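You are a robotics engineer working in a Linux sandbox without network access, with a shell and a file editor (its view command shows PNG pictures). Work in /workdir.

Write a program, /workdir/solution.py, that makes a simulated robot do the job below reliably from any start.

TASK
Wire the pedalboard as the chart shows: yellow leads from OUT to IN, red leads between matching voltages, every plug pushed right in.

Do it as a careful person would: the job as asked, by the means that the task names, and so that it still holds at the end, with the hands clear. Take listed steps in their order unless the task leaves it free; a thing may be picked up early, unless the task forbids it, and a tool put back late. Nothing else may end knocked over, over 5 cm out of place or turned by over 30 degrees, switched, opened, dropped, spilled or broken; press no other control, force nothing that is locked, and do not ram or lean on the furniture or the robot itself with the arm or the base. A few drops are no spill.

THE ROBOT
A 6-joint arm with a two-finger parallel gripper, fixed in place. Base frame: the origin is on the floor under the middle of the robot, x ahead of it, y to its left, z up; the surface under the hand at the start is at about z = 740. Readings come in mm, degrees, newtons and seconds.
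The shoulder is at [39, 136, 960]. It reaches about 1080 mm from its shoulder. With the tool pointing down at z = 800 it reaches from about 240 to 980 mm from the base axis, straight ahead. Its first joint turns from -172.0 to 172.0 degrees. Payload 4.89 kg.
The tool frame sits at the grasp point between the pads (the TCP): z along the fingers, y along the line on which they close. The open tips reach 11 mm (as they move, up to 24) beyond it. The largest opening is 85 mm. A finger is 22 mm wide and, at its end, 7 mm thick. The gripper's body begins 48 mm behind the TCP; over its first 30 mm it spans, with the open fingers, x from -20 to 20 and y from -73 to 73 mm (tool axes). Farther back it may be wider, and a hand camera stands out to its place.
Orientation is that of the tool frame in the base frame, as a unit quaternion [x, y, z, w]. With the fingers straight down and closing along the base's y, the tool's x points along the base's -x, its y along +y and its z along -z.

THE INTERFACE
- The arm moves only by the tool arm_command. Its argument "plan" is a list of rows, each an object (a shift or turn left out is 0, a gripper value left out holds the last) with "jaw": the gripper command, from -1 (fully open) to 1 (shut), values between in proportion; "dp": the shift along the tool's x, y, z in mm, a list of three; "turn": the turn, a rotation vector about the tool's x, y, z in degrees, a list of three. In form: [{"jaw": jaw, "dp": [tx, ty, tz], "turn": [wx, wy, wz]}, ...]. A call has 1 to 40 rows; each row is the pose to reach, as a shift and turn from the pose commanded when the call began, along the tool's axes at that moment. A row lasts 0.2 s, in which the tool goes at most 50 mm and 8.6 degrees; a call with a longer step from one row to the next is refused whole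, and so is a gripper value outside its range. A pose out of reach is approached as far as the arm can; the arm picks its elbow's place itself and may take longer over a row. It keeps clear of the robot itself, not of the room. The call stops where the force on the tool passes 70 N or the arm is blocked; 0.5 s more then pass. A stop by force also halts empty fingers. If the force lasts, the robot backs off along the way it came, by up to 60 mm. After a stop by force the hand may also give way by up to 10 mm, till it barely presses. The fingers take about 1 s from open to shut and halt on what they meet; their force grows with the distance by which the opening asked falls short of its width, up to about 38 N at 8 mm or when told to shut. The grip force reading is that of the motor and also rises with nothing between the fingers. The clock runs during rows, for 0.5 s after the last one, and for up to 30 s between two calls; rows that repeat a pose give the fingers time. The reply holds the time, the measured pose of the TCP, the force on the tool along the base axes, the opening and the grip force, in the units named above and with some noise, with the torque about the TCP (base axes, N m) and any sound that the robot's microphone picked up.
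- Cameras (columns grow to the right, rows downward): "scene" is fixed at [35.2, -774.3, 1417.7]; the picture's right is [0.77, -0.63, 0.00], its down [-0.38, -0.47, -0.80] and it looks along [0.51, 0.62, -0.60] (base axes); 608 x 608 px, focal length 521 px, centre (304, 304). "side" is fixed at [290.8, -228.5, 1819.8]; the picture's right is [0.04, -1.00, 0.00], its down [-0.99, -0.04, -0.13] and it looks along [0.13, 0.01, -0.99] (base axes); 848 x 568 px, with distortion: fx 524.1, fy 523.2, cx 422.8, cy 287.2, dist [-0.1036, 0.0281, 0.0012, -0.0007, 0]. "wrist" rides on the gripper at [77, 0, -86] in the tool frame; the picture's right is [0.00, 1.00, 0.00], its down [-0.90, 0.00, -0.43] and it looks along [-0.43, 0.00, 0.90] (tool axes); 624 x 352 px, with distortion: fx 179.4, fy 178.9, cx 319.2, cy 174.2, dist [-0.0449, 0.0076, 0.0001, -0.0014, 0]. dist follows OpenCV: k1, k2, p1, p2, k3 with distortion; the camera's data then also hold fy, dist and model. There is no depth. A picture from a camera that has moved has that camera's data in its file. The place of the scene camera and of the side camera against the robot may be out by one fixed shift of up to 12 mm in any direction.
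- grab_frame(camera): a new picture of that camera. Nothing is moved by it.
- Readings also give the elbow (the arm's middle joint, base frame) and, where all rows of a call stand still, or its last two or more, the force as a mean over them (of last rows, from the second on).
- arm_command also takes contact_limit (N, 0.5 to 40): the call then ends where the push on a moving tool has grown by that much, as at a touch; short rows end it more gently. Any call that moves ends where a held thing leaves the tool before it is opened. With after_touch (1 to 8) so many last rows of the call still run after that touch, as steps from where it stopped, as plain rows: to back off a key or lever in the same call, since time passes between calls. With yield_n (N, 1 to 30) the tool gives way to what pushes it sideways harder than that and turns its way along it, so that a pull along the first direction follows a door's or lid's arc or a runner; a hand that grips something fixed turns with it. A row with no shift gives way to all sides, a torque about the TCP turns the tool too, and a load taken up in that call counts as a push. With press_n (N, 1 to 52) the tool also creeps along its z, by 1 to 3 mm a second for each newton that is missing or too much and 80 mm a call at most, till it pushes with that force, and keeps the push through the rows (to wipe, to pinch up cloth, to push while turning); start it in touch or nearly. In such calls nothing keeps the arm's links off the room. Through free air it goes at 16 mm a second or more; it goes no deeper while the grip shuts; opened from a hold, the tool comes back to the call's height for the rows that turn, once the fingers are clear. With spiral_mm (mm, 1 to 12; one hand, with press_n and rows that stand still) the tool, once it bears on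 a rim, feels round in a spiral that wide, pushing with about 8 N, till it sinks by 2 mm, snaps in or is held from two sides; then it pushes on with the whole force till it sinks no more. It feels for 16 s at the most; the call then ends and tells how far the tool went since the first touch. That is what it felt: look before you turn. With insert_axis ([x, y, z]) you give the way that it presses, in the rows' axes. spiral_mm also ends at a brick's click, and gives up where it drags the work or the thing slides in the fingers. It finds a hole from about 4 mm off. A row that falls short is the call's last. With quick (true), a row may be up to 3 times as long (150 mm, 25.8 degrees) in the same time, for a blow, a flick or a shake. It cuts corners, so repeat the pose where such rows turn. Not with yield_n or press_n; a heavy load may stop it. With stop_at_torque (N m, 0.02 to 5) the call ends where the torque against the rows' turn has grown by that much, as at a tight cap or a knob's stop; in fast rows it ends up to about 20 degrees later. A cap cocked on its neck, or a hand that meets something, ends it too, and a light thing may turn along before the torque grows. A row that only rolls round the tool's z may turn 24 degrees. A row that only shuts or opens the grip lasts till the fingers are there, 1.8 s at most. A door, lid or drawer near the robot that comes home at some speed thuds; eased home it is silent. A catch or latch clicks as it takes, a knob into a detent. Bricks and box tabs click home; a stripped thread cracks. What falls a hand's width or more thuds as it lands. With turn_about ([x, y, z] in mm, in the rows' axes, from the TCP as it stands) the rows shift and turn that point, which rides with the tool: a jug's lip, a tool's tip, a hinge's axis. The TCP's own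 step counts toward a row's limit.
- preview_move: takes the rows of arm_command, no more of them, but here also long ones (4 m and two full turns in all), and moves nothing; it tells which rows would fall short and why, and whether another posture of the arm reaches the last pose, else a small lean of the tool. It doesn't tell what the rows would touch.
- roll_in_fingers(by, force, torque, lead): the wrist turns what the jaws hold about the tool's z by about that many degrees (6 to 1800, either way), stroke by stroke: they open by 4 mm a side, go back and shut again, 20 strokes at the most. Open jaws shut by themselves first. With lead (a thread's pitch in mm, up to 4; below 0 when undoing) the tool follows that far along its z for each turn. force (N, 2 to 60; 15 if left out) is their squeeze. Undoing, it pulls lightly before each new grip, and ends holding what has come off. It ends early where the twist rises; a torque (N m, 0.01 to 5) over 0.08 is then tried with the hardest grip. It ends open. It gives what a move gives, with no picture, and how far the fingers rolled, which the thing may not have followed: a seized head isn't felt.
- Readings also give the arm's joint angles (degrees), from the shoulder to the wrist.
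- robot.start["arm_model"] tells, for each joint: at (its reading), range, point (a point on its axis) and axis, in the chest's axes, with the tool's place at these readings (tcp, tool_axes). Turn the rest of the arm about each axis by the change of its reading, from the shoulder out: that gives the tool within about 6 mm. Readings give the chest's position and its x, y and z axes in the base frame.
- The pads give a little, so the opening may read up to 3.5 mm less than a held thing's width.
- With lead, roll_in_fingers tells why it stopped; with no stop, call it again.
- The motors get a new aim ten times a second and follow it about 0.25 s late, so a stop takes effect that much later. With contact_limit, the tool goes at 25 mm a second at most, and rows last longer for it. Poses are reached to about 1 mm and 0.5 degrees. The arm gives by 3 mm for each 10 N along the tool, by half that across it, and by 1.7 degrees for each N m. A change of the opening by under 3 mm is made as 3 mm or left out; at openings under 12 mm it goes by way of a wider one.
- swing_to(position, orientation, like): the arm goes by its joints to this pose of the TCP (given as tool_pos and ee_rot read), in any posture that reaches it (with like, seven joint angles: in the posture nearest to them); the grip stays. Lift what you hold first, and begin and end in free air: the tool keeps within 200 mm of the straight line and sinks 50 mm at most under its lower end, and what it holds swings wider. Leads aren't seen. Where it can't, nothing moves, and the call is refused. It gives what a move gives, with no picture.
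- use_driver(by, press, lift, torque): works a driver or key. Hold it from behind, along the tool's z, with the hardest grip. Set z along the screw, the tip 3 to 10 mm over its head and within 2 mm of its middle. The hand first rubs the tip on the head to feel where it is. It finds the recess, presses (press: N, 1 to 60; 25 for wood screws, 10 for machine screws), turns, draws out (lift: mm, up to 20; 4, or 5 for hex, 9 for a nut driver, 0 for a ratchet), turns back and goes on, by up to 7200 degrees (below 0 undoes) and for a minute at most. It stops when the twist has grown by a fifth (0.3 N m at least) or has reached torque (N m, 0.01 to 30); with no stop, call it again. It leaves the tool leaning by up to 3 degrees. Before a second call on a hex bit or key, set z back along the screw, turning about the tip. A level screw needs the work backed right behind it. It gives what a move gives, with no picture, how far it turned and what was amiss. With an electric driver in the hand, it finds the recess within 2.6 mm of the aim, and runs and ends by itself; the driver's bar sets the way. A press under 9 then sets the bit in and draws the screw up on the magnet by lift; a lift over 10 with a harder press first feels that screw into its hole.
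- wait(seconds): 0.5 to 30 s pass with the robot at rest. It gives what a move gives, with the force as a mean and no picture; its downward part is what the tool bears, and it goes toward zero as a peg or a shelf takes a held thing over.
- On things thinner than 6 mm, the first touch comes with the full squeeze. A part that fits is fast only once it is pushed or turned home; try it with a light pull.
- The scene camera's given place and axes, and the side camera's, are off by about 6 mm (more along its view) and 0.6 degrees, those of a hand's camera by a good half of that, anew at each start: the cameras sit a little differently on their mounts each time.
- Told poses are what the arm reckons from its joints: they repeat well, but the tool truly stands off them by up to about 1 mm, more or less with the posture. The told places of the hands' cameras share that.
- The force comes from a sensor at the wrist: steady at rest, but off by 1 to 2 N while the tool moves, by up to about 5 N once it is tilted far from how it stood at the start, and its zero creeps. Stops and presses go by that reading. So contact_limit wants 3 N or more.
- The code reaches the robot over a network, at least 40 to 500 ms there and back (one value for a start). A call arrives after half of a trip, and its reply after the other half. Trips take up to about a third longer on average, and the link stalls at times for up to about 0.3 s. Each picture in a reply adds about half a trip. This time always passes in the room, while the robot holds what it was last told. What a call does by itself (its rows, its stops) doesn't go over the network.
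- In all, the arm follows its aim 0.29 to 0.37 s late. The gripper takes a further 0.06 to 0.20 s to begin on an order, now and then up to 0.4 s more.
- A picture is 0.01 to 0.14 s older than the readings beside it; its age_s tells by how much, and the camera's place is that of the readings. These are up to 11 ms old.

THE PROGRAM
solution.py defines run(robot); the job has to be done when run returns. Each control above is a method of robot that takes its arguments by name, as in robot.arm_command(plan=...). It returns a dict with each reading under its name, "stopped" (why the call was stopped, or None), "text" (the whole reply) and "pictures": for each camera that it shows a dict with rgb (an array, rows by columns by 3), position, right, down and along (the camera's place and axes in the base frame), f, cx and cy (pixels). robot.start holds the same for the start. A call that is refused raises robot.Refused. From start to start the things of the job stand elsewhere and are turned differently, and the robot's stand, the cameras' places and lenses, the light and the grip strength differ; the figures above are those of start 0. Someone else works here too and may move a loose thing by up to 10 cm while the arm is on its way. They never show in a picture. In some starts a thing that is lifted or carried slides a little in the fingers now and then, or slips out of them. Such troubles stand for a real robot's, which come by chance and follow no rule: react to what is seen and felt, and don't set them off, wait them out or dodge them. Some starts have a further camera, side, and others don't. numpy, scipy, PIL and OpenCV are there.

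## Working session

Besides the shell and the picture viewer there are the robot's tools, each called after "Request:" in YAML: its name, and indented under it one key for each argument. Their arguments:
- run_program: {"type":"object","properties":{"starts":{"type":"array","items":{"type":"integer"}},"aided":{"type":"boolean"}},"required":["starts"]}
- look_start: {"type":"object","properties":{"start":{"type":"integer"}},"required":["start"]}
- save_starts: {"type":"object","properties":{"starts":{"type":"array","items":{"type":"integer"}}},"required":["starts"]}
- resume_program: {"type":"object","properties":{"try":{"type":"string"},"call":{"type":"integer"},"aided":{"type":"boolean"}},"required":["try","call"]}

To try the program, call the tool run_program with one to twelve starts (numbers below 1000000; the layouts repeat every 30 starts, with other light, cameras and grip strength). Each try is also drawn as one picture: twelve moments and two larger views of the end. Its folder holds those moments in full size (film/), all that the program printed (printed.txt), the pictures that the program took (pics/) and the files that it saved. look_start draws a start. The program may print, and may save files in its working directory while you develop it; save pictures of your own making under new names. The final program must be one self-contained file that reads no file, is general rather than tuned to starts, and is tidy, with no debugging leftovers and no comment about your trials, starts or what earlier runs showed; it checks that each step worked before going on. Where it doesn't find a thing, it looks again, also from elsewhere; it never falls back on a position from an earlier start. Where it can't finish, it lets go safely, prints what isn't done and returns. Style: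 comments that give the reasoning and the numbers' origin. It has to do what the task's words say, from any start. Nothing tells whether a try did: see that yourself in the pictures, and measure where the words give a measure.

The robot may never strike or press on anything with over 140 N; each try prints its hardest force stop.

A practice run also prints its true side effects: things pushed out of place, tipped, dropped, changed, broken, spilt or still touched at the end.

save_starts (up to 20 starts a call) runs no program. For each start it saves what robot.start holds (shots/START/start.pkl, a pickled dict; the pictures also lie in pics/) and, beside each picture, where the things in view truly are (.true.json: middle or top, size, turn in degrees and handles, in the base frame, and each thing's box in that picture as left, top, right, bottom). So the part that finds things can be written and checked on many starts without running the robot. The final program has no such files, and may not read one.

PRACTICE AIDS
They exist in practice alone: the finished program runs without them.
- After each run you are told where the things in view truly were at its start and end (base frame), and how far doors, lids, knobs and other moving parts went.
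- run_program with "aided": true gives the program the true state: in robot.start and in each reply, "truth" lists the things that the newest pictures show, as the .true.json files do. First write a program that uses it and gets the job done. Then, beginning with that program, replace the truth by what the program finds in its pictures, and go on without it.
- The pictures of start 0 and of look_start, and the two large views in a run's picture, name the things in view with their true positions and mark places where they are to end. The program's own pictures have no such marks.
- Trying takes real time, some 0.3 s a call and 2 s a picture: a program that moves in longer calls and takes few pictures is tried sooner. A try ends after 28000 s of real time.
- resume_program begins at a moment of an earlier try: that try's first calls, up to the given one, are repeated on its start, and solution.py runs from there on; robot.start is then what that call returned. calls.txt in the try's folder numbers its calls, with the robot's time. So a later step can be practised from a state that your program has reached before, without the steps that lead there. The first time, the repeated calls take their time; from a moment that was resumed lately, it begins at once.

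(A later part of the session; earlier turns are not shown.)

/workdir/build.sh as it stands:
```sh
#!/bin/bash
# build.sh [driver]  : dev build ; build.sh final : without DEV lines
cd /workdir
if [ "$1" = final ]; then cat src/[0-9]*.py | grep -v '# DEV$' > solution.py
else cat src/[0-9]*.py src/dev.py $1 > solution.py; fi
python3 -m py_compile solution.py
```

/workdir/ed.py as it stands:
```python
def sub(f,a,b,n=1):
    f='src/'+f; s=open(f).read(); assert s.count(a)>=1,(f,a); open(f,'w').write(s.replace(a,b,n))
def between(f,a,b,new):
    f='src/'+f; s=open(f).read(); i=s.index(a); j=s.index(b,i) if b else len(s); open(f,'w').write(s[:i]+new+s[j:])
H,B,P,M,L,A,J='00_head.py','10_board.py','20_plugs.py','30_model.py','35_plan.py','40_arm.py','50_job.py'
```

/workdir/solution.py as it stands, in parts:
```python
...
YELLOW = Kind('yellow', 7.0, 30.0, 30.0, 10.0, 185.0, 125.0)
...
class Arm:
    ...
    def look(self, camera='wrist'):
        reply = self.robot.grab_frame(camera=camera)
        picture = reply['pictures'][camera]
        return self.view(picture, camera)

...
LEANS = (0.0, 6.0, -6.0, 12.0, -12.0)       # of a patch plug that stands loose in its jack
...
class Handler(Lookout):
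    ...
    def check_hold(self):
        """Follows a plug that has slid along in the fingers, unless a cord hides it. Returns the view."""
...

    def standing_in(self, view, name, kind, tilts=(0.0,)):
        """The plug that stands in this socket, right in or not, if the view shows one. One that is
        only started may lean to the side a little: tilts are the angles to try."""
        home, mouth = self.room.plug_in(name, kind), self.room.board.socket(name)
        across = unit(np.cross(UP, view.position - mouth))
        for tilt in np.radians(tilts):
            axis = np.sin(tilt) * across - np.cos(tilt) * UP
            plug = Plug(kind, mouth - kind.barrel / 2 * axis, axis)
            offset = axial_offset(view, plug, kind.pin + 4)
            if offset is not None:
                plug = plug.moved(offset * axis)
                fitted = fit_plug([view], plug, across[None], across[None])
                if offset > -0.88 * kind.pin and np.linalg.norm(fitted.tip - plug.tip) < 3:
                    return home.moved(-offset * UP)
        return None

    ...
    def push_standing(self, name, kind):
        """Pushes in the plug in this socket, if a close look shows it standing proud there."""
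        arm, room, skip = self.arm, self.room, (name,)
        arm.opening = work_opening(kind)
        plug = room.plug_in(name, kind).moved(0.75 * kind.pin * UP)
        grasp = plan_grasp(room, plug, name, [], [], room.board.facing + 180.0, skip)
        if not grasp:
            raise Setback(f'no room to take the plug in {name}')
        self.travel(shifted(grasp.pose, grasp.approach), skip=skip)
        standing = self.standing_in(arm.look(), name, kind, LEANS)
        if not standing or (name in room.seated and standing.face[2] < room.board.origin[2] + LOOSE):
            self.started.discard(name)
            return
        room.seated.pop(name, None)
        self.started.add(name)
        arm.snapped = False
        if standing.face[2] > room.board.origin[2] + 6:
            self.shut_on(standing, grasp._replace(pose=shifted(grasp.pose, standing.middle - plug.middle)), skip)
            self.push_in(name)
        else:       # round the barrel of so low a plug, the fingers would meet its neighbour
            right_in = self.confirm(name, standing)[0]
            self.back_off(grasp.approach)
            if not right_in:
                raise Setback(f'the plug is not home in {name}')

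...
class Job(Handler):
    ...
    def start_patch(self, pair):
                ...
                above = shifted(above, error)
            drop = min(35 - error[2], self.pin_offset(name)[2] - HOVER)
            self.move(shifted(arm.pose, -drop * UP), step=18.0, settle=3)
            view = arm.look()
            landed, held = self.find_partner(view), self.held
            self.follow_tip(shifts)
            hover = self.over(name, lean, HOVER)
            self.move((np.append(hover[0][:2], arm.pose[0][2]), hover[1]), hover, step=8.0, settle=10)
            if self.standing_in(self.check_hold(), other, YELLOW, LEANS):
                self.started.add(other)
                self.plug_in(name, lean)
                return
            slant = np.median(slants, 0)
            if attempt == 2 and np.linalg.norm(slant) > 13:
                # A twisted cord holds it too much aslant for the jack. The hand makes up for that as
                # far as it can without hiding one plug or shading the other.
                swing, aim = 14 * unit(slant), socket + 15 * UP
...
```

```bash
cd /workdir && grep -n -A32 "^def axial_offset" solution.py; sed -n 1690,1715p solution.py; grep -n -A30 "def shut_on" solution.py
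```

```text
613:def axial_offset(view, plug, reach=14.0):
614-    """How much farther along its axis a plug is than was thought; None if it isn't there.
615-
616-    The step from the barrel to the black boot shows on their centre line against any background.
617-    """
618-    kind, half = plug.kind, plug.kind.barrel / 2
619-    sight = view.position - (plug.middle - half * plug.axis)
620-    frame = axes(plug.axis, sight)
621-    rim = kind.radius if sight @ plug.axis > 0 else 0.65 * kind.radius    # from behind: the boot's
622-    step, boot, barrel = 0.25, 20, 32           # 5 mm of the boot and 8 mm of the barrel are compared
623-    offsets = np.arange(-reach - boot * step, reach + barrel * step, step)
624-    local = grid((rim,), (-1.2, 0, 1.2), offsets - half).reshape(3, -1, 3)
625-    pixels = view.project(plug.middle + local @ frame.T)
626-    r, g, b = (sample(view.rgb, pixels) * view.gains).mean(0).T
627-    strength = np.minimum(r, g) - b if kind is YELLOW else r - np.maximum(g, b)
628-    colour = sample(colour_map(view, kind), pixels)[..., 0].mean(0)
629-    bright = np.maximum(r, g)
630-    best = None
631-    for i in range(boot, len(offsets) - barrel):
632-        behind, ahead = slice(i - boot, i - 4), slice(i + 4, i + barrel)
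633-        if (colour[ahead].mean() > 0.6 and strength[behind].mean() < 0.45 * strength[ahead].mean()
634-                and bright[behind].mean() < 0.6 * bright[ahead].mean() and view.shows(pixels[1, i])):
635-            rise = strength[i:i + 6].mean() - strength[i - 6:i].mean()
636-            if best is None or rise > best[0]:
637-                best = rise, offsets[i] - step / 2
638-    return best and best[1]
639-
640-
641-def tip_shift(view, plug):
642-    """How far a patch plug's tip is nearer the camera than was thought, by where its pin seems to end.
643-
644-    The pin is a mirror, so it is told only by being unlike the strips on its two sides.
645-    """
        found = find_plugs(views, plug.kind, plug.middle + box_points([-reach] * 3, [reach] * 3, 2.0), False, 1)
        fitted = max([fit_free(views, plug), *found], key=lambda p: p.quality)
        if fitted.quality < 0.55 or np.linalg.norm(fitted.middle - plug.middle) > 2 * reach:
            self.put = plug, -30.0
            raise Setback('the plug is not where it was')
        flat = self.room.table + plug.kind.radius
        if fitted.middle[2] < flat + 1.5 and fitted.axis[2] > -0.06:      # only its cord can tip it, tail up
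            level = Plug(plug.kind, np.append(fitted.middle[:2], flat), unit(fitted.axis * (1, 1, 0)))
            fitted = fit_lying(views, level)
        return fitted


# ---------------------------------------------------------------------------------------------
# Handling plugs.
# ---------------------------------------------------------------------------------------------
PECKS = ((0, 0), (-2.5, 0), (2.5, 0), (-5, 0), (0, 2.2), (0, -2.2), (5, 0))     # a hole takes a pin 1.5 mm off
STIFFNESS = 2.9         # N for each mm that the arm is asked past a contact
GRIP_PUSH = 18.0        # N; from about 21 N on a barrel slides through the pads
MOST_PUSH = 55.0        # N; a push fit takes 45 N at most
BOOT = 4.5              # the fingers read more than this on a boot, less on a cord
LEANS = (0.0, 6.0, -6.0, 12.0, -12.0)       # of a patch plug that stands loose in its jack
FLUSH = 1.5             # from close by, the camera measures a plug's height to about 1 mm
PROUD = FLUSH + 1.5     # a latch already holds a little short of the stop
LOOSE = PROUD + 1.5     # from farther off, a plug's height is measured less well


1793:    def shut_on(self, plug, grasp, skip):
1794-        arm, kind = self.arm, plug.kind
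1795-        if np.linalg.norm(grasp.pose[0] + grasp.approach - arm.pose[0]) > 10:
1796-            self.travel(shifted(grasp.pose, grasp.approach), skip=skip)
1797-        arm.resync()
1798-        self.move(shifted(grasp.pose, grasp.approach / 3), step=20.0)
1799-        self.ease_to(grasp.pose)
1800-        held, arm.tare = plug.to_tool(arm.measured), arm.force
1801-        arm.grip(0.0)
1802-        if abs(arm.width - 2 * kind.radius) > 1.5:
1803-            raise Setback(f'the fingers shut to {arm.width:.0f} mm')
1804-        # The pads have centred the plug and turned it into their plane.
1805-        self.held = Plug(kind, held.middle * (1, 0, 1), unit(held.axis * (1, 0, 1)))
1806-
1807-    def let_go(self):
1808-        """Opens the fingers a little, and rises clear of what they held."""
1809-        self.held = None
1810-        self.arm.grip(work_opening(YELLOW))
1811-        self.back_off(20 * UP, 30 * UP - 25 * self.arm.pose[1][:, 2])
1812-
1813-    def draw_clear(self):
1814-        """The plate stands on feet, and a cord that has slipped under it would lift the board.
1815-        So a plug whose cord lies close to it is first drawn away along the table."""
1816-        room, start = self.room, self.arm.pose
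1817-        plug = self.held.to_base(start)
1818-        cord = plug.tail - np.linspace(0, 60, 5)[:, None] * plug.axis
1819-        if plug.middle[2] < room.table + 15 and room.board_distance(cord).min() < 10:
1820-            away = room.board.rot @ unit(room.board.to_local(plug.middle) * (1, 2, 0))      # it is half as deep as wide
1821-            way = [start, shifted(start, 20 * away + 15 * UP), shifted(start, 70 * away + 25 * UP)]
1822-            if np.isfinite(route_cost(room, way, 12.0, Load(self.held))):
1823-                self.arm.move(*way[1:], step=10.0, contact_limit=TUG)
```

```bash
cd /workdir && grep -l STANDING runs/0[56]*/* 2>/dev/null | head -3; cat > t74.py <<'E'
import glob,re,numpy as np
rows=[]
for f in sorted(glob.glob('runs/0[456]*/*.txt')):
    L=open(f,errors='ignore').read().splitlines()
    S=[l for l in L if 'STANDING' in l]
    seq=[]
    for l in S:
        m=re.search(r'STANDING (\w+ (?:IN|OUT)) (-?\d+) (-?[\d.]+) (-?[\d.]+)',l)
        if m: seq.append((m[1],int(m[2]),float(m[3]),float(m[4])))
    by={}
    for n,t,o,a in seq:
        if o<-12 and abs(a)<3: by.setdefault(n,[]).append((t,o))
    for n,v in by.items(): rows.append((f.split('/')[1],n,v))
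print(len(rows))
first=np.array([v[0][1] for _,_,v in rows])
print(np.histogram(first,np.arange(-34,-11,1.)))
for r in rows:
    if min(o for t,o in r[2])<-24.5: print(r[0],r[1],r[2][:10])
E
python3 t74.py
```

```text
runs/051_start1353/log.txt
runs/051_start1353/solution.py
runs/052_start1362/solution.py
188
(array([  1,   0,   1,  16,   3,   0,   0,   1,   2,  10,   1,   7, 134,
         9,   0,   0,   0,   0,   0,   0,   0,   3]), array([-34., -33., -32., -31., -30., -29., -28., -27., -26., -25., -24.,
       -23., -22., -21., -20., -19., -18., -17., -16., -15., -14., -13.,
       -12.]))
042_start1262 TREMOLO IN [(0, -30.375), (0, -20.875), (0, -20.125)]
042_start1283 DRIVE OUT [(0, -30.125), (-6, -30.375), (-6, -30.375), (-12, -24.625), (0, -20.625)]
042_start1288 DRIVE IN [(12, -24.625), (0, -20.875)]
045_start1295 TREMOLO IN [(0, -30.375), (0, -21.875), (0, -21.375)]
045_start1295 FUZZ OUT [(-12, -24.875), (0, -20.625)]
045_start1297 TREMOLO IN [(0, -30.125), (0, -30.125), (0, -29.875), (0, -29.875), (6, -30.375), (0, -20.875), (0, -21.125)]
045_start1301 TREMOLO IN [(0, -30.375), (0, -21.875), (0, -21.125)]
045_start1309 TREMOLO OUT [(0, -30.375), (-6, -29.875), (0, -21.875), (0, -21.125)]
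045_start1309 DRIVE OUT [(-12, -24.875), (0, -21.375)]
045_start1309 DRIVE IN [(0, -30.125), (0, -21.625), (0, -20.875)]
049_start1319 DRIVE IN [(6, -30.375), (0, -21.375), (0, -20.875)]
049_start1333 ECHO IN [(6, -26.375), (12, -26.125)]
056_start1371 TREMOLO IN [(0, -29.875), (0, -21.375), (0, -20.625)]
056_start1378 DRIVE IN [(0, -33.125), (6, -30.875), (0, -33.125), (6, -30.375), (6, -23.625), (0, -20.875)]
056_start1383 TREMOLO IN [(12, -24.625), (0, -20.375)]
056_start1383 FUZZ OUT [(0, -30.375), (-6, -32.875), (0, -21.375), (0, -20.875)]
056_start1387 ECHO IN [(0, -29.875), (0, -21.375), (0, -21.125)]
056_start1387 TREMOLO IN [(0, -30.625), (0, -30.375), (0, -30.625), (0, -30.625), (0, -30.625), (0, -30.625), (0, -30.375), (0, -30.625)]
056_start1393 ECHO IN [(6, -24.625), (0, -21.875)]
056_start1393 DRIVE OUT [(0, -29.375), (-6, -32.375), (0, -21.625), (0, -20.875)]
056_start1394 TREMOLO IN [(0, -30.625), (0, -30.375), (0, -20.875), (0, -20.625)]
060_start1387 TREMOLO IN [(0, -30.375), (0, -30.125), (0, -22.875), (0, -21.875)]
062_start1406 TREMOLO IN [(0, -30.375), (0, -21.625), (0, -21.625)]
062_start1406 DRIVE IN [(0, -31.125)]
062_start1412 DRIVE OUT [(-12, -25.375), (0, -20.875)]
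062_start1417 TREMOLO IN [(0, -30.625), (0, -30.375), (0, -30.375), (0, -30.375), (0, -30.125), (0, -21.375), (0, -21.875)]
062_start1423 ECHO IN [(6, -25.125), (0, -21.875)]
062_start1423 TREMOLO IN [(0, -30.375)]
062_start1426 TREMOLO IN [(0, -30.125), (0, -21.625), (0, -21.125)]
062_start1426 DRIVE IN [(12, -24.875), (0, -20.625)]
```

```bash
cd /workdir && grep -n -A32 "def put_down" src/50_job.py; grep -n -A14 "^def bare" solution.py; grep -ih "PUT" runs/05*/log.txt runs/06*/log.txt | cut -c1-150 | head -50
```

```text
431:    def put_down(self, name, bonus):
432-        """Lays the lead that is held where it is easy to take to this socket. The bonus counts for
433-        taking it by the same plug again."""
434-        way = plan_put_down(self.room, self.held, name, self.arm.pose[0], self.loose, self.scans)
435-        if way is None:
436-            raise Setback('no room to put the lead down')
437-        self.carry_lead(way[0], 3)
438-        self.move(way[1], step=15.0)
439-        with suppress(Setback):     # a plug that has turned in the fingers touches early
440-            self.ease_to(way[2])
441-        self.loose.append(self.held.to_base(self.arm.measured))
442-        self.put = self.loose[-1], bonus
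443-        log('PUT', show(self.room, self.loose[-1]))  # DEV
444-        self.let_go()
445-
446-    def check_hold(self):
447-        """Follows a plug that has slid along in the fingers, unless a cord hides it. Returns the view."""
448-        view, plug = self.arm.look(), self.held.to_base(self.arm.measured)
449-        offset = axial_offset(view, plug)
450-        log('HOLD', offset, in_hand(self))  # DEV
451-        if offset is not None:
452-            self.held = self.held.moved(offset * self.held.axis)
453-        else:
454-            frame = axes(plug.axis, view.position - plug.tail)
455-            boot = plug.tail + grid((0.65 * plug.kind.radius,), (-1.2, 0, 1.2), range(2, 8)) @ frame.T
456-            if clutter([view], boot).max() < 0.5:
457-                raise Setback('the plug sits askew in the fingers')
458-        return view
459-
460-    def lean_at(self, name, wish, spread=75):
461-        lean = plan_lean(self.room, self.held, name, wish, spread)
462-        if lean is None:
463-            raise Setback(f'no room for the hand at {name}')
666:def bare(views, points):
667-    """For each point: 1 if the last view that shows it has bare table there, 0 if not, else 0.5."""
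668-    result = np.full(points.shape[:-1], 0.5)
669-    for view in views:
670-        pixels = view.project(points)
671-        unlike = np.abs(tints(sample(view.rgb, pixels) * view.gains) - tints(RGB['wood']))[..., :2].max(-1)
672-        result = np.where(view.shows(pixels), ramp(unlike, 0.07, 0.04), result)
673-    return result
674-
675-
676-def box_points(low, high, step):
677-    ranges = [np.arange(a, b + 0.1, step) for a, b in zip(low, high)]
678-    return np.stack(np.meshgrid(*ranges, indexing='ij'), -1).reshape(-1, 3)
679-
680-
PUT (380 -135 -56.8 az240 el-0 q1.00)
PUT (320 -90 -56.9 az360 el0 q1.00)
PUT (321 46 -56.9 az30 el-0 q1.00)
PUT (380 -90 -57.5 az30 el-0 q1.00)
PUT (320 -90 -56.3 az0 el0 q1.00)
PUT (-380 45 -57.7 az330 el-0 q1.00)
PUT (-320 90 -57.9 az300 el0 q1.00)
PUT (380 -45 -56.6 az30 el0 q1.00)
PUT (380 90 -56.7 az30 el-0 q1.00)
PUT (380 -1 -57.8 az30 el-0 q1.00)
PUT (319 -45 -57.5 az360 el-0 q1.00)
PUT (440 -1 -57.2 az360 el-0 q1.00)
PUT (320 -8 -44.6 az0 el0 q1.00)
PUT (440 44 -55.8 az360 el0 q1.00)
PUT (320 -46 -55.1 az360 el0 q1.00)
PUT (380 0 -56.3 az30 el-0 q1.00)
PUT (321 -45 -56.6 az0 el0 q1.00)
PUT (-321 0 -55.7 az180 el-0 q1.00)
PUT (-381 -46 -57.0 az210 el-0 q1.00)
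PUT (-325 89 -48.4 az270 el0 q1.00)
PUT (-327 -0 -43.5 az270 el0 q1.00)
PUT (-446 42 -44.7 az300 el-0 q1.00)
PUT (-320 0 -56.2 az180 el0 q1.00)
PUT (-326 135 -45.4 az270 el0 q1.00)
PUT (-440 181 -53.1 az300 el-0 q1.00)
PUT (-445 87 -46.3 az300 el0 q1.00)
PUT (-320 -40 -44.7 az180 el0 q1.00)
PUT (-320 92 -52.6 az270 el-0 q1.00)
PUT (-323 1 -48.4 az270 el-0 q1.00)
PUT (260 -179 -56.9 az90 el0 q1.00)
PUT (260 -180 -57.3 az90 el-0 q1.00)
PUT (320 -135 -56.8 az60 el-0 q1.00)
PUT (320 -135 -57.3 az90 el0 q1.00)
PUT (-320 45 -58.8 az300 el0 q1.00)
PUT (320 -45 -56.9 az360 el0 q1.00)
PUT (-320 135 -57.8 az300 el0 q1.00)
PUT (260 -180 -56.8 az90 el-0 q1.00)
PUT (380 -91 -57.2 az30 el0 q1.00)
PUT (380 90 -57.5 az30 el0 q1.00)
PUT (-320 45 -58.2 az300 el-0 q1.00)
PUT (380 0 -56.5 az30 el0 q1.00)
PUT (319 -0 -57.4 az360 el0 q1.00)
PUT (260 -180 -56.9 az90 el0 q1.00)
PUT (440 -135 -57.8 az360 el0 q1.00)
PUT (260 -180 -56.7 az90 el-0 q1.00)
PUT (320 -45 -57.4 az0 el0 q1.00)
PUT (380 90 -57.5 az30 el-0 q1.00)
PUT (380 -90 -56.4 az30 el0 q1.00)
PUT (380 -90 -56.8 az30 el0 q1.00)
```

```bash
cd /workdir && grep -E "PUT \([-0-9]+ -1(79|80|81)" runs/0[456]*/log.txt | awk -F'start|/' '{print $0, "layout", $3%30}' | cut -c1-120
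cat > e65.py <<'E'
from ed import *
sub(J,'''    def standing_in(self, view, name, kind, tilts=(0.0,)):
        """The plug that stands in this socket, right in or not, if the view shows one. One that is
        only started may lean to the side a little: tilts are the angles to try."""''',
'''    def standing_in(self, view, name, kind, tilts=(0.0,), least=0.12):
        """The plug that stands in this socket with the least share of its pin or more, if the view shows
        one. One that is only started may lean to the side a little: tilts are the angles to try."""''')
sub(J,"if offset > -0.88 * kind.pin and","if offset > (least - 1) * kind.pin and")
sub(J,"standing = self.standing_in(arm.look(), name, kind, LEANS)","standing = self.standing_in(arm.look(), name, kind, LEANS, BARELY_IN)")
sub(J,"if self.standing_in(self.check_hold(), other, YELLOW, LEANS):","if self.standing_in(self.check_hold(), other, YELLOW, LEANS, SURELY_IN):")
sub(J,'''FLUSH = 1.5 ''','''# Shares of a pin's length. A loose patch plug sinks by 0.15 to 0.3, one on the rim seems to by 0.02.
# The two are set well apart, so that a plug which was left standing is known again at the next look.
SURELY_IN, BARELY_IN = 0.14, 0.06
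FLUSH = 1.5 ''')
E
python3 e65.py && ./build.sh final && python3 lint.py > o0.txt; head -5 o0.txt; diff solution_v18.py solution.py
```

```text
runs/042_start1272/log.txt:PUT (260 -181 -57.2 az90 el-0 q1.00) layout 12
runs/056_start1392/log.txt:PUT (260 -179 -56.9 az90 el0 q1.00) layout 12
runs/056_start1392/log.txt:PUT (260 -180 -57.3 az90 el-0 q1.00) layout 12
runs/062_start1412/log.txt:PUT (260 -180 -56.8 az90 el-0 q1.00) layout 2
runs/062_start1422/log.txt:PUT (260 -180 -56.9 az90 el0 q1.00) layout 12
runs/062_start1423/log.txt:PUT (260 -180 -56.7 az90 el-0 q1.00) layout 13
unused top []
unused methods Kind []
unused methods Frame []
unused methods View []
unused methods Plug []
1710a1711,1713
> # Shares of a pin's length. A loose patch plug sinks by 0.15 to 0.3, one on the rim seems to by 0.02.
> # The two are set well apart, so that a plug which was left standing is known again at the next look.
> SURELY_IN, BARELY_IN = 0.14, 0.06
1882,1884c1885,1887
<     def standing_in(self, view, name, kind, tilts=(0.0,)):
<         """The plug that stands in this socket, right in or not, if the view shows one. One that is
<         only started may lean to the side a little: tilts are the angles to try."""
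---
>     def standing_in(self, view, name, kind, tilts=(0.0,), least=0.12):
>         """The plug that stands in this socket with the least share of its pin or more, if the view shows
>         one. One that is only started may lean to the side a little: tilts are the angles to try."""
1894c1897
<                 if offset > -0.88 * kind.pin and np.linalg.norm(fitted.tip - plug.tip) < 3:
---
>                 if offset > (least - 1) * kind.pin and np.linalg.norm(fitted.tip - plug.tip) < 3:
1992c1995
<         standing = self.standing_in(arm.look(), name, kind, LEANS)
---
>         standing = self.standing_in(arm.look(), name, kind, LEANS, BARELY_IN)
2181c2184
<             if self.standing_in(self.check_hold(), other, YELLOW, LEANS):
---
>             if self.standing_in(self.check_hold(), other, YELLOW, LEANS, SURELY_IN):
```

```bash
cd /workdir && cp solution.py solution_v19.py && cp -r src src_v19 && python3 -c "import solution; print('imports ok')"
```

```text
imports ok
```

Request:
run_program:
  starts: [1463,1464,1465,1466,1467,1468,1469,1470,1471,1472,1473,1483]
  aided: false

```text
start 1463: the program ran to its end; ended at 967 s after 482 calls; force stops 0; side effects: none; picture: runs/065_start1463/film.png
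truly, at the start (base frame, mm): yellow patch lead middle [450.0, -347.0, 744.0]; yellow patch plug middle [420.0, -269.0, 747.0], turned 27.0 degrees; yellow patch plug middle [462.0, -264.0, 747.0], turned 170.0 degrees; yellow patch lead middle [627.0, -393.0, 744.0]; yellow patch plug middle [586.0, -321.0, 747.0], turned 35.0 degrees; yellow patch plug middle [627.0, -310.0, 747.0], turned 178.0 degrees; yellow patch lead middle [688.0, -386.0, 744.0]; yellow patch plug middle [686.0, -303.0, 747.0], turned 7.0 degrees; yellow patch plug middle [727.0, -313.0, 747.0], turned 150.0 degrees; red power lead middle [437.0, 339.0, 742.0]; red power plug middle [448.0, 243.0, 746.0], turned 31.0 degrees; red power plug middle [487.0, 256.0, 746.0], turned -175.0 degrees; red power lead middle [557.0, 381.0, 742.0]; red power plug middle [532.0, 287.0, 746.0], turned 12.0 degrees; red power plug middle [574.0, 286.0, 746.0], turned 160.0 degrees; red power lead middle [614.0, 380.0, 744.0]
truly, at the end (base frame, mm): yellow patch lead middle [625.0, 81.0, 872.0]; yellow patch plug middle [638.0, 70.0, 811.0], turned -8.0 degrees; yellow patch plug middle [640.0, 115.0, 811.0], turned -13.0 degrees; yellow patch lead middle [637.0, -13.0, 891.0]; yellow patch plug middle [630.0, -36.0, 811.0], turned 5.0 degrees; yellow patch plug middle [633.0, 10.0, 812.0], turned 3.0 degrees; yellow patch lead middle [623.0, -117.0, 883.0]; yellow patch plug middle [623.0, -141.0, 811.0], turned 7.0 degrees; yellow patch plug middle [626.0, -96.0, 811.0], turned 2.0 degrees; red power lead middle [654.0, -95.0, 879.0]; red power plug middle [622.0, -170.0, 819.0], turned 175.0 degrees; red power plug middle [703.0, -108.0, 819.0], turned -98.0 degrees; red power lead middle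 [691.0, 54.0, 874.0]; red power plug middle [707.0, -48.0, 819.0], turned -139.0 degrees; red power plug middle [643.0, 144.0, 820.0], turned -164.0 degrees; red power lead middle [694.0, 71.0, 832.0]
All seven leads are plugged in.

start 1464: the program ran to its end; ended at 1050 s after 471 calls; force stops 0; side effects: none; picture: runs/065_start1464/film.png
truly, at the start (base frame, mm): yellow patch lead middle [493.0, -460.0, 744.0]; yellow patch plug middle [444.0, -393.0, 747.0], turned 42.0 degrees; yellow patch plug middle [483.0, -377.0, 747.0], turned -175.0 degrees; yellow patch lead middle [592.0, -486.0, 744.0]; yellow patch plug middle [569.0, -407.0, 747.0], turned 22.0 degrees; yellow patch plug middle [611.0, -405.0, 747.0], turned 165.0 degrees; yellow patch lead middle [700.0, -472.0, 744.0]; yellow patch plug middle [684.0, -390.0, 747.0], turned 17.0 degrees; yellow patch plug middle [726.0, -392.0, 747.0], turned 160.0 degrees; red power lead middle [502.0, 290.0, 744.0]; red power plug middle [442.0, 215.0, 746.0], turned 153.0 degrees; red power plug middle [479.0, 197.0, 746.0], turned 162.0 degrees; red power lead middle [483.0, 202.0, 742.0]; red power plug middle [450.0, 111.0, 746.0], turned 4.0 degrees; red power plug middle [492.0, 106.0, 746.0], turned 15.0 degrees; red power lead middle [581.0, 310.0, 742.0]
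truly, at the end (base frame, mm): yellow patch lead middle [644.0, -102.0, 891.0]; yellow patch plug middle [641.0, -124.0, 811.0], turned -5.0 degrees; yellow patch plug middle [639.0, -78.0, 811.0], turned -8.0 degrees; yellow patch lead middle [640.0, 5.0, 891.0]; yellow patch plug middle [637.0, -18.0, 811.0], turned 5.0 degrees; yellow patch plug middle [635.0, 27.0, 811.0], turned 5.0 degrees; yellow patch lead middle [648.0, -206.0, 891.0]; yellow patch plug middle [645.0, -229.0, 811.0], turned 12.0 degrees; yellow patch plug middle [644.0, -184.0, 811.0], turned 9.0 degrees; red power lead middle [670.0, -178.0, 852.0]; red power plug middle [646.0, -259.0, 819.0], turned 171.0 degrees; red power plug middle [721.0, -188.0, 819.0], turned -92.0 degrees; red power lead middle [695.0, -27.0, 868.0]; red power plug middle [718.0, -128.0, 819.0], turned -129.0 degrees; red power plug middle [634.0, 56.0, 819.0], turned -180.0 degrees; red power lead middle [692.0, -6.0, 857.0]
All seven leads are plugged in.

start 1465: the program ran to its end; ended at 1153 s after 535 calls; force stops 0; side effects: none; picture: runs/065_start1465/film.png
truly, at the start (base frame, mm): yellow patch lead middle [576.0, -375.0, 744.0]; yellow patch plug middle [520.0, -314.0, 747.0], turned 48.0 degrees; yellow patch plug middle [557.0, -295.0, 747.0], turned -169.0 degrees; yellow patch lead middle [641.0, -381.0, 744.0]; yellow patch plug middle [638.0, -298.0, 747.0], turned 8.0 degrees; yellow patch plug middle [679.0, -307.0, 747.0], turned 151.0 degrees; yellow patch lead middle [802.0, -382.0, 744.0]; yellow patch plug middle [756.0, -313.0, 747.0], turned 39.0 degrees; yellow patch plug middle [796.0, -300.0, 747.0], turned -178.0 degrees; red power lead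 middle [500.0, 353.0, 742.0]; red power plug middle [461.0, 265.0, 746.0], turned 1.0 degrees; red power plug middle [502.0, 256.0, 746.0], turned 155.0 degrees; red power lead middle [593.0, 379.0, 742.0]; red power plug middle [584.0, 283.0, 746.0], turned 19.0 degrees; red power plug middle [625.0, 288.0, 746.0], turned 173.0 degrees; red power lead middle [679.0, 407.0, 742.0]
truly, at the end (base frame, mm): yellow patch lead middle [683.0, -2.0, 891.0]; yellow patch plug middle [679.0, -24.0, 811.0], turned -6.0 degrees; yellow patch plug middle [679.0, 22.0, 811.0], turned -7.0 degrees; yellow patch lead middle [676.0, 90.0, 870.0]; yellow patch plug middle [681.0, 82.0, 811.0], turned -4.0 degrees; yellow patch plug middle [681.0, 127.0, 811.0], turned -6.0 degrees; yellow patch lead middle [680.0, -106.0, 891.0]; yellow patch plug middle [677.0, -129.0, 811.0], turned 11.0 degrees; yellow patch plug middle [677.0, -84.0, 811.0], turned 7.0 degrees; red power lead middle [736.0, 74.0, 878.0]; red power plug middle [755.0, -32.0, 819.0], turned -134.0 degrees; red power plug middle [682.0, 157.0, 820.0], turned -174.0 degrees; red power lead middle [718.0, 87.0, 864.0]; red power plug middle [680.0, 52.0, 819.0], turned 138.0 degrees; red power plug middle [757.0, 28.0, 819.0], turned -101.0 degrees; red power lead middle [694.0, 42.0, 861.0]
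All seven leads are plugged in.

start 1466: the program ran to its end; ended at 1431 s after 571 calls; force stops 0; side effects: none; picture: runs/065_start1466/film.png
truly, at the start (base frame, mm): yellow patch lead middle [696.0, -433.0, 744.0]; yellow patch plug middle [646.0, -368.0, 747.0], turned 43.0 degrees; yellow patch plug middle [684.0, -351.0, 747.0], turned -174.0 degrees; yellow patch lead middle [753.0, -420.0, 744.0]; yellow patch plug middle [732.0, -340.0, 747.0], turned 21.0 degrees; yellow patch plug middle [774.0, -340.0, 747.0], turned 163.0 degrees; yellow patch lead middle [820.0, -424.0, 744.0]; yellow patch plug middle [806.0, -343.0, 747.0], turned 15.0 degrees; yellow patch plug middle [848.0, -346.0, 747.0], turned 158.0 degrees; red power lead middle [581.0, 314.0, 742.0]; red power plug middle [574.0, 217.0, 746.0], turned 20.0 degrees; red power plug middle [615.0, 223.0, 746.0], turned 175.0 degrees; red power lead middle [729.0, 319.0, 742.0]; red power plug middle [682.0, 236.0, 746.0], turned 120.0 degrees; red power plug middle [720.0, 222.0, 746.0], turned -3.0 degrees; red power lead middle [817.0, 362.0, 742.0]
truly, at the end (base frame, mm): yellow patch lead middle [708.0, 50.0, 891.0]; yellow patch plug middle [707.0, 26.0, 811.0], turned 18.0 degrees; yellow patch plug middle [701.0, 71.0, 811.0], turned 14.0 degrees; yellow patch lead middle [736.0, -51.0, 861.0]; yellow patch plug middle [722.0, -79.0, 811.0], turned 16.0 degrees; yellow patch plug middle [716.0, -33.0, 812.0], turned 15.0 degrees; yellow patch lead middle [737.0, -159.0, 891.0]; yellow patch plug middle [736.0, -183.0, 811.0], turned 16.0 degrees; yellow patch plug middle [730.0, -138.0, 811.0], turned 15.0 degrees; red power lead middle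 [766.0, 37.0, 835.0]; red power plug middle [711.0, -3.0, 819.0], turned 141.0 degrees; red power plug middle [791.0, -16.0, 820.0], turned -81.0 degrees; red power lead middle [767.0, -126.0, 861.0]; red power plug middle [807.0, -135.0, 819.0], turned -93.0 degrees; red power plug middle [741.0, -213.0, 819.0], turned 2.0 degrees; red power lead middle [785.0, -52.0, 834.0]
Setback with the lead between 15V and TREMOLO DC: the plug does not enter 15V.
All seven leads are plugged in.

start 1467: the program ran to its end; ended at 1009 s after 459 calls; force stops 0; side effects: none; picture: runs/065_start1467/film.png
truly, at the start (base frame, mm): yellow patch lead middle [512.0, -490.0, 744.0]; yellow patch plug middle [505.0, -407.0, 747.0], turned 10.0 degrees; yellow patch plug middle [546.0, -414.0, 747.0], turned 153.0 degrees; yellow patch lead middle [620.0, -494.0, 744.0]; yellow patch plug middle [596.0, -414.0, 747.0], turned 22.0 degrees; yellow patch plug middle [638.0, -413.0, 747.0], turned 165.0 degrees; yellow patch lead middle [758.0, -487.0, 744.0]; yellow patch plug middle [709.0, -420.0, 747.0], turned 42.0 degrees; yellow patch plug middle [748.0, -404.0, 747.0], turned -175.0 degrees; red power lead middle [417.0, 261.0, 742.0]; red power plug middle [442.0, 167.0, 746.0], turned 40.0 degrees; red power plug middle [479.0, 187.0, 746.0], turned -166.0 degrees; red power lead middle [515.0, 275.0, 742.0]; red power plug middle [530.0, 180.0, 746.0], turned 33.0 degrees; red power plug middle [569.0, 195.0, 746.0], turned -172.0 degrees; red power lead middle [629.0, 270.0, 742.0]
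truly, at the end (base frame, mm): yellow patch lead middle [555.0, 4.0, 878.0]; yellow patch plug middle [566.0, -21.0, 811.0], turned 16.0 degrees; yellow patch plug middle [560.0, 23.0, 812.0], turned 13.0 degrees; yellow patch lead middle [582.0, -104.0, 891.0]; yellow patch plug middle [581.0, -126.0, 811.0], turned 1.0 degrees; yellow patch plug middle [574.0, -81.0, 811.0], turned -1.0 degrees; yellow patch lead middle [593.0, -205.0, 890.0]; yellow patch plug middle [595.0, -230.0, 811.0], turned 13.0 degrees; yellow patch plug middle [589.0, -186.0, 811.0], turned 12.0 degrees; red power lead middle [617.0, -178.0, 847.0]; red power plug middle [599.0, -260.0, 819.0], turned -178.0 degrees; red power plug middle [666.0, -182.0, 821.0], turned -91.0 degrees; red power lead middle [621.0, -25.0, 877.0]; red power plug middle [658.0, -123.0, 820.0], turned -115.0 degrees; red power plug middle [556.0, 53.0, 820.0], turned -158.0 degrees; red power lead middle [628.0, -10.0, 838.0]
All seven leads are plugged in.

start 1468: the program ran to its end; ended at 1149 s after 518 calls; force stops 0; side effects: none; picture: runs/065_start1468/film.png
truly, at the start (base frame, mm): yellow patch lead middle [513.0, -348.0, 744.0]; yellow patch plug middle [496.0, -266.0, 747.0], turned 17.0 degrees; yellow patch plug middle [538.0, -268.0, 747.0], turned 161.0 degrees; yellow patch lead middle [639.0, -445.0, 744.0]; yellow patch plug middle [608.0, -368.0, 747.0], turned 27.0 degrees; yellow patch plug middle [650.0, -363.0, 747.0], turned 170.0 degrees; yellow patch lead middle [705.0, -393.0, 744.0]; yellow patch plug middle [727.0, -313.0, 747.0], turned -10.0 degrees; yellow patch plug middle [763.0, -334.0, 747.0], turned 133.0 degrees; red power lead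 middle [529.0, 246.0, 743.0]; red power plug middle [484.0, 166.0, 746.0], turned -19.0 degrees; red power plug middle [522.0, 148.0, 746.0], turned 151.0 degrees; red power lead middle [559.0, 356.0, 742.0]; red power plug middle [571.0, 261.0, 746.0], turned 31.0 degrees; red power plug middle [611.0, 275.0, 746.0], turned -177.0 degrees; red power lead middle [692.0, 340.0, 742.0]
truly, at the end (base frame, mm): yellow patch lead middle [687.0, -141.0, 889.0]; yellow patch plug middle [687.0, -166.0, 811.0], turned 14.0 degrees; yellow patch plug middle [688.0, -121.0, 811.0], turned 5.0 degrees; yellow patch lead middle [702.0, 66.0, 890.0]; yellow patch plug middle [692.0, 45.0, 811.0], turned -8.0 degrees; yellow patch plug middle [694.0, 90.0, 811.0], turned -9.0 degrees; yellow patch lead middle [694.0, -40.0, 891.0]; yellow patch plug middle [690.0, -61.0, 811.0], turned -8.0 degrees; yellow patch plug middle [691.0, -15.0, 811.0], turned -9.0 degrees; red power lead middle [720.0, -112.0, 857.0]; red power plug middle [765.0, -130.0, 819.0], turned -108.0 degrees; red power plug middle [686.0, -196.0, 819.0], turned -110.0 degrees; red power lead middle [749.0, 52.0, 859.0]; red power plug middle [692.0, 15.0, 819.0], turned 133.0 degrees; red power plug middle [768.0, -10.0, 819.0], turned -88.0 degrees; red power lead middle [721.0, 11.0, 853.0]
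All seven leads are plugged in.

start 1469: the program ran to its end; ended at 1328 s after 484 calls; force stops 0; side effects: none; picture: runs/065_start1469/film.png
truly, at the start (base frame, mm): yellow patch lead middle [638.0, -394.0, 744.0]; yellow patch plug middle [600.0, -321.0, 747.0], turned 32.0 degrees; yellow patch plug middle [641.0, -311.0, 747.0], turned 176.0 degrees; yellow patch lead middle [719.0, -380.0, 744.0]; yellow patch plug middle [697.0, -300.0, 747.0], turned 21.0 degrees; yellow patch plug middle [739.0, -300.0, 747.0], turned 164.0 degrees; yellow patch lead middle [809.0, -363.0, 744.0]; yellow patch plug middle [780.0, -285.0, 747.0], turned 26.0 degrees; yellow patch plug middle [822.0, -281.0, 747.0], turned 169.0 degrees; red power lead middle [494.0, 215.0, 742.0]; red power plug middle [529.0, 125.0, 746.0], turned -146.0 degrees; red power plug middle [563.0, 148.0, 746.0], turned -146.0 degrees; red power lead middle [680.0, 413.0, 742.0]; red power plug middle [632.0, 330.0, 746.0], turned -6.0 degrees; red power plug middle [672.0, 317.0, 746.0], turned 149.0 degrees; red power lead middle [729.0, 370.0, 742.0]
truly, at the end (base frame, mm): yellow patch lead middle [726.0, 116.0, 888.0]; yellow patch plug middle [720.0, 90.0, 811.0], turned 9.0 degrees; yellow patch plug middle [720.0, 135.0, 811.0], turned 6.0 degrees; yellow patch lead middle [721.0, 10.0, 889.0]; yellow patch plug middle [720.0, -16.0, 811.0], turned 9.0 degrees; yellow patch plug middle [720.0, 30.0, 811.0], turned 6.0 degrees; yellow patch lead middle [723.0, -98.0, 891.0]; yellow patch plug middle [720.0, -120.0, 811.0], turned 9.0 degrees; yellow patch plug middle [720.0, -76.0, 811.0], turned 7.0 degrees; red power lead middle [750.0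, -69.0, 849.0]; red power plug middle [720.0, -151.0, 819.0], turned -174.0 degrees; red power plug middle [797.0, -83.0, 819.0], turned -107.0 degrees; red power lead middle [775.0, 78.0, 868.0]; red power plug middle [797.0, -22.0, 819.0], turned -132.0 degrees; red power plug middle [720.0, 165.0, 819.0], turned -167.0 degrees; red power lead middle [778.0, 95.0, 835.0]
All seven leads are plugged in.

start 1470: the program ran to its end; ended at 1025 s after 453 calls; force stops 0; side effects: none; picture: runs/065_start1470/film.png
truly, at the start (base frame, mm): yellow patch lead middle [476.0, -523.0, 744.0]; yellow patch plug middle [455.0, -442.0, 747.0], turned 20.0 degrees; yellow patch plug middle [497.0, -442.0, 747.0], turned 163.0 degrees; yellow patch lead middle [595.0, -546.0, 744.0]; yellow patch plug middle [546.0, -479.0, 747.0], turned 41.0 degrees; yellow patch plug middle [585.0, -463.0, 747.0], turned -176.0 degrees; yellow patch lead middle [654.0, -468.0, 744.0]; yellow patch plug middle [663.0, -386.0, 747.0], turned -1.0 degrees; yellow patch plug middle [702.0, -401.0, 747.0], turned 142.0 degrees; red power lead middle [350.0, 242.0, 742.0]; red power plug middle [368.0, 147.0, 746.0], turned -160.0 degrees; red power plug middle [406.0, 164.0, 746.0], turned -159.0 degrees; red power lead middle [429.0, 192.0, 742.0]; red power plug middle [431.0, 95.0, 746.0], turned 20.0 degrees; red power plug middle [471.0, 107.0, 746.0], turned -169.0 degrees; red power lead middle [601.0, 236.0, 742.0]
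truly, at the end (base frame, mm): yellow patch lead middle [521.0, -61.0, 888.0]; yellow patch plug middle [520.0, -84.0, 811.0], turned 9.0 degrees; yellow patch plug middle [521.0, -39.0, 811.0], turned 6.0 degrees; yellow patch lead middle [523.0, -271.0, 891.0]; yellow patch plug middle [519.0, -295.0, 811.0], turned 12.0 degrees; yellow patch plug middle [519.0, -250.0, 811.0], turned 7.0 degrees; yellow patch lead middle [523.0, -166.0, 891.0]; yellow patch plug middle [520.0, -190.0, 811.0], turned 8.0 degrees; yellow patch plug middle [520.0, -144.0, 811.0], turned 5.0 degrees; red power lead middle [547.0, -245.0, 862.0]; red power plug middle [519.0, -326.0, 819.0], turned 178.0 degrees; red power plug middle [596.0, -258.0, 819.0], turned -101.0 degrees; red power lead middle [578.0, -96.0, 871.0]; red power plug middle [596.0, -198.0, 820.0], turned -127.0 degrees; red power plug middle [521.0, -10.0, 820.0], turned 180.0 degrees; red power lead middle [576.0, -73.0, 849.0]
All seven leads are plugged in.

start 1471: the program ran to its end; ended at 1107 s after 481 calls; force stops 0; side effects: none; picture: runs/065_start1471/film.png
truly, at the start (base frame, mm): yellow patch lead middle [424.0, -424.0, 744.0]; yellow patch plug middle [420.0, -341.0, 747.0], turned 8.0 degrees; yellow patch plug middle [461.0, -350.0, 747.0], turned 151.0 degrees; yellow patch lead middle [632.0, -456.0, 744.0]; yellow patch plug middle [599.0, -380.0, 747.0], turned 29.0 degrees; yellow patch plug middle [640.0, -373.0, 747.0], turned 172.0 degrees; yellow patch lead middle [695.0, -456.0, 744.0]; yellow patch plug middle [704.0, -374.0, 747.0], turned -1.0 degrees; yellow patch plug middle [743.0, -388.0, 747.0], turned 142.0 degrees; red power lead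 middle [442.0, 366.0, 742.0]; red power plug middle [443.0, 269.0, 746.0], turned 25.0 degrees; red power plug middle [484.0, 279.0, 746.0], turned 180.0 degrees; red power lead middle [559.0, 331.0, 742.0]; red power plug middle [526.0, 240.0, 746.0], turned 4.0 degrees; red power plug middle [567.0, 235.0, 746.0], turned 159.0 degrees; red power lead middle [620.0, 335.0, 742.0]
truly, at the end (base frame, mm): yellow patch lead middle [649.0, -150.0, 891.0]; yellow patch plug middle [649.0, -173.0, 811.0], turned 20.0 degrees; yellow patch plug middle [640.0, -129.0, 811.0], turned 16.0 degrees; yellow patch lead middle [603.0, 54.0, 887.0]; yellow patch plug middle [608.0, 34.0, 811.0], turned 4.0 degrees; yellow patch plug middle [600.0, 78.0, 811.0], turned 1.0 degrees; yellow patch lead middle [628.0, -48.0, 891.0]; yellow patch plug middle [629.0, -70.0, 811.0], turned 5.0 degrees; yellow patch plug middle [620.0, -25.0, 811.0], turned 3.0 degrees; red power lead middle [667.0, -118.0, 856.0]; red power plug middle [655.0, -203.0, 819.0], turned -173.0 degrees; red power plug middle [717.0, -121.0, 819.0], turned -82.0 degrees; red power lead middle [663.0, 33.0, 878.0]; red power plug middle [706.0, -62.0, 820.0], turned -119.0 degrees; red power plug middle [594.0, 107.0, 819.0], turned -170.0 degrees; red power lead middle [667.0, 49.0, 837.0]
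All seven leads are plugged in.

start 1472: the program ran to its end; ended at 1037 s after 468 calls; force stops 0; side effects: none; picture: runs/065_start1472/film.png
truly, at the start (base frame, mm): yellow patch lead middle [574.0, -564.0, 744.0]; yellow patch plug middle [578.0, -481.0, 747.0], turned 2.0 degrees; yellow patch plug middle [618.0, -494.0, 747.0], turned 145.0 degrees; yellow patch lead middle [693.0, -537.0, 744.0]; yellow patch plug middle [663.0, -459.0, 747.0], turned 27.0 degrees; yellow patch plug middle [705.0, -454.0, 747.0], turned 170.0 degrees; yellow patch lead middle [811.0, -560.0, 744.0]; yellow patch plug middle [761.0, -494.0, 747.0], turned 42.0 degrees; yellow patch plug middle [800.0, -478.0, 747.0], turned -175.0 degrees; red power lead middle [562.0, 164.0, 742.0]; red power plug middle [529.0, 73.0, 746.0], turned 5.0 degrees; red power plug middle [571.0, 68.0, 746.0], turned 159.0 degrees; red power lead middle [676.0, 233.0, 744.0]; red power plug middle [622.0, 154.0, 746.0], turned 152.0 degrees; red power plug middle [656.0, 138.0, 746.0], turned 158.0 degrees; red power lead middle [721.0, 205.0, 742.0]
truly, at the end (base frame, mm): yellow patch lead middle [719.0, -56.0, 857.0]; yellow patch plug middle [742.0, -73.0, 811.0], turned -5.0 degrees; yellow patch plug middle [740.0, -28.0, 811.0], turned -7.0 degrees; yellow patch lead middle [745.0, -151.0, 886.0]; yellow patch plug middle [746.0, -179.0, 812.0], turned 10.0 degrees; yellow patch plug middle [744.0, -133.0, 811.0], turned 8.0 degrees; yellow patch lead middle [750.0, -261.0, 886.0]; yellow patch plug middle [750.0, -284.0, 811.0], turned -5.0 degrees; yellow patch plug middle [748.0, -239.0, 811.0], turned -8.0 degrees; red power lead middle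 [782.0, -238.0, 885.0]; red power plug middle [751.0, -314.0, 819.0], turned -178.0 degrees; red power plug middle [825.0, -243.0, 819.0], turned -91.0 degrees; red power lead middle [801.0, -63.0, 865.0]; red power plug middle [743.0, -103.0, 819.0], turned 139.0 degrees; red power plug middle [821.0, -123.0, 819.0], turned -93.0 degrees; red power lead middle [772.0, -104.0, 855.0]
All seven leads are plugged in.

start 1473: the program ran to its end; ended at 1187 s after 508 calls; force stops 0; side effects: none; picture: runs/065_start1473/film.png
truly, at the start (base frame, mm): yellow patch lead middle [592.0, -375.0, 744.0]; yellow patch plug middle [563.0, -297.0, 747.0], turned 25.0 degrees; yellow patch plug middle [605.0, -293.0, 747.0], turned 169.0 degrees; yellow patch lead middle [702.0, -498.0, 744.0]; yellow patch plug middle [685.0, -417.0, 747.0], turned 17.0 degrees; yellow patch plug middle [727.0, -419.0, 747.0], turned 160.0 degrees; yellow patch lead middle [819.0, -516.0, 744.0]; yellow patch plug middle [788.0, -439.0, 747.0], turned 27.0 degrees; yellow patch plug middle [830.0, -433.0, 747.0], turned 170.0 degrees; red power lead middle [566.0, 233.0, 742.0]; red power plug middle [515.0, 151.0, 746.0], turned -7.0 degrees; red power plug middle [555.0, 137.0, 746.0], turned 147.0 degrees; red power lead middle [662.0, 301.0, 742.0]; red power plug middle [619.0, 215.0, 746.0], turned -5.0 degrees; red power plug middle [660.0, 205.0, 746.0], turned 156.0 degrees; red power lead middle [717.0, 284.0, 742.0]
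truly, at the end (base frame, mm): yellow patch lead middle [764.0, -1.0, 891.0]; yellow patch plug middle [760.0, -23.0, 811.0], turned -7.0 degrees; yellow patch plug middle [760.0, 22.0, 811.0], turned -9.0 degrees; yellow patch lead middle [764.0, -105.0, 891.0]; yellow patch plug middle [760.0, -129.0, 811.0], turned 11.0 degrees; yellow patch plug middle [760.0, -83.0, 811.0], turned 4.0 degrees; yellow patch lead middle [762.0, -212.0, 889.0]; yellow patch plug middle [760.0, -234.0, 811.0], turned -6.0 degrees; yellow patch plug middle [760.0, -189.0, 811.0], turned -8.0 degrees; red power lead middle [789.0, -182.0, 853.0]; red power plug middle [761.0, -264.0, 819.0], turned 174.0 degrees; red power plug middle [837.0, -196.0, 819.0], turned -99.0 degrees; red power lead middle [817.0, -29.0, 876.0]; red power plug middle [837.0, -136.0, 819.0], turned -129.0 degrees; red power plug middle [760.0, 52.0, 819.0], turned -173.0 degrees; red power lead middle [793.0, -13.0, 860.0]
All seven leads are plugged in.

start 1483: the program ran to its end; ended at 1144 s after 532 calls; force stops 0; side effects: none; picture: runs/065_start1483/film.png
truly, at the start (base frame, mm): yellow patch lead middle [585.0, -593.0, 745.0]; yellow patch plug middle [531.0, -530.0, 747.0], turned 28.0 degrees; yellow patch plug middle [566.0, -513.0, 747.0], turned 2.0 degrees; yellow patch lead middle [633.0, -584.0, 747.0]; yellow patch plug middle [636.0, -502.0, 747.0], turned -17.0 degrees; yellow patch plug middle [676.0, -512.0, 747.0], turned -26.0 degrees; yellow patch lead middle [735.0, -584.0, 744.0]; yellow patch plug middle [721.0, -502.0, 747.0], turned 15.0 degrees; yellow patch plug middle [763.0, -505.0, 747.0], turned 158.0 degrees; red power lead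 middle [503.0, 212.0, 742.0]; red power plug middle [467.0, 122.0, 746.0], turned 3.0 degrees; red power plug middle [509.0, 115.0, 746.0], turned 157.0 degrees; red power lead middle [566.0, 171.0, 742.0]; red power plug middle [567.0, 74.0, 746.0], turned 25.0 degrees; red power plug middle [608.0, 84.0, 746.0], turned 179.0 degrees; red power lead middle [665.0, 188.0, 742.0]
truly, at the end (base frame, mm): yellow patch lead middle [653.0, -291.0, 890.0]; yellow patch plug middle [653.0, -271.0, 811.0], turned -179.0 degrees; yellow patch plug middle [655.0, -316.0, 811.0], turned -178.0 degrees; yellow patch lead middle [657.0, -83.0, 888.0]; yellow patch plug middle [644.0, -105.0, 811.0], turned 24.0 degrees; yellow patch plug middle [641.0, -60.0, 811.0], turned 18.0 degrees; yellow patch lead middle [652.0, -187.0, 891.0]; yellow patch plug middle [649.0, -211.0, 811.0], turned 10.0 degrees; yellow patch plug middle [647.0, -165.0, 811.0], turned 8.0 degrees; red power lead middle [681.0, -264.0, 847.0]; red power plug middle [657.0, -345.0, 819.0], turned -178.0 degrees; red power plug middle [730.0, -273.0, 819.0], turned -96.0 degrees; red power lead middle [699.0, -114.0, 877.0]; red power plug middle [727.0, -214.0, 820.0], turned -127.0 degrees; red power plug middle [640.0, -30.0, 819.0], turned 177.0 degrees; red power lead middle [682.0, -97.0, 879.0]
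Setback with the lead between DRIVE IN and FUZZ OUT: the lead's other plug is not in sight.
All seven leads are plugged in.
```

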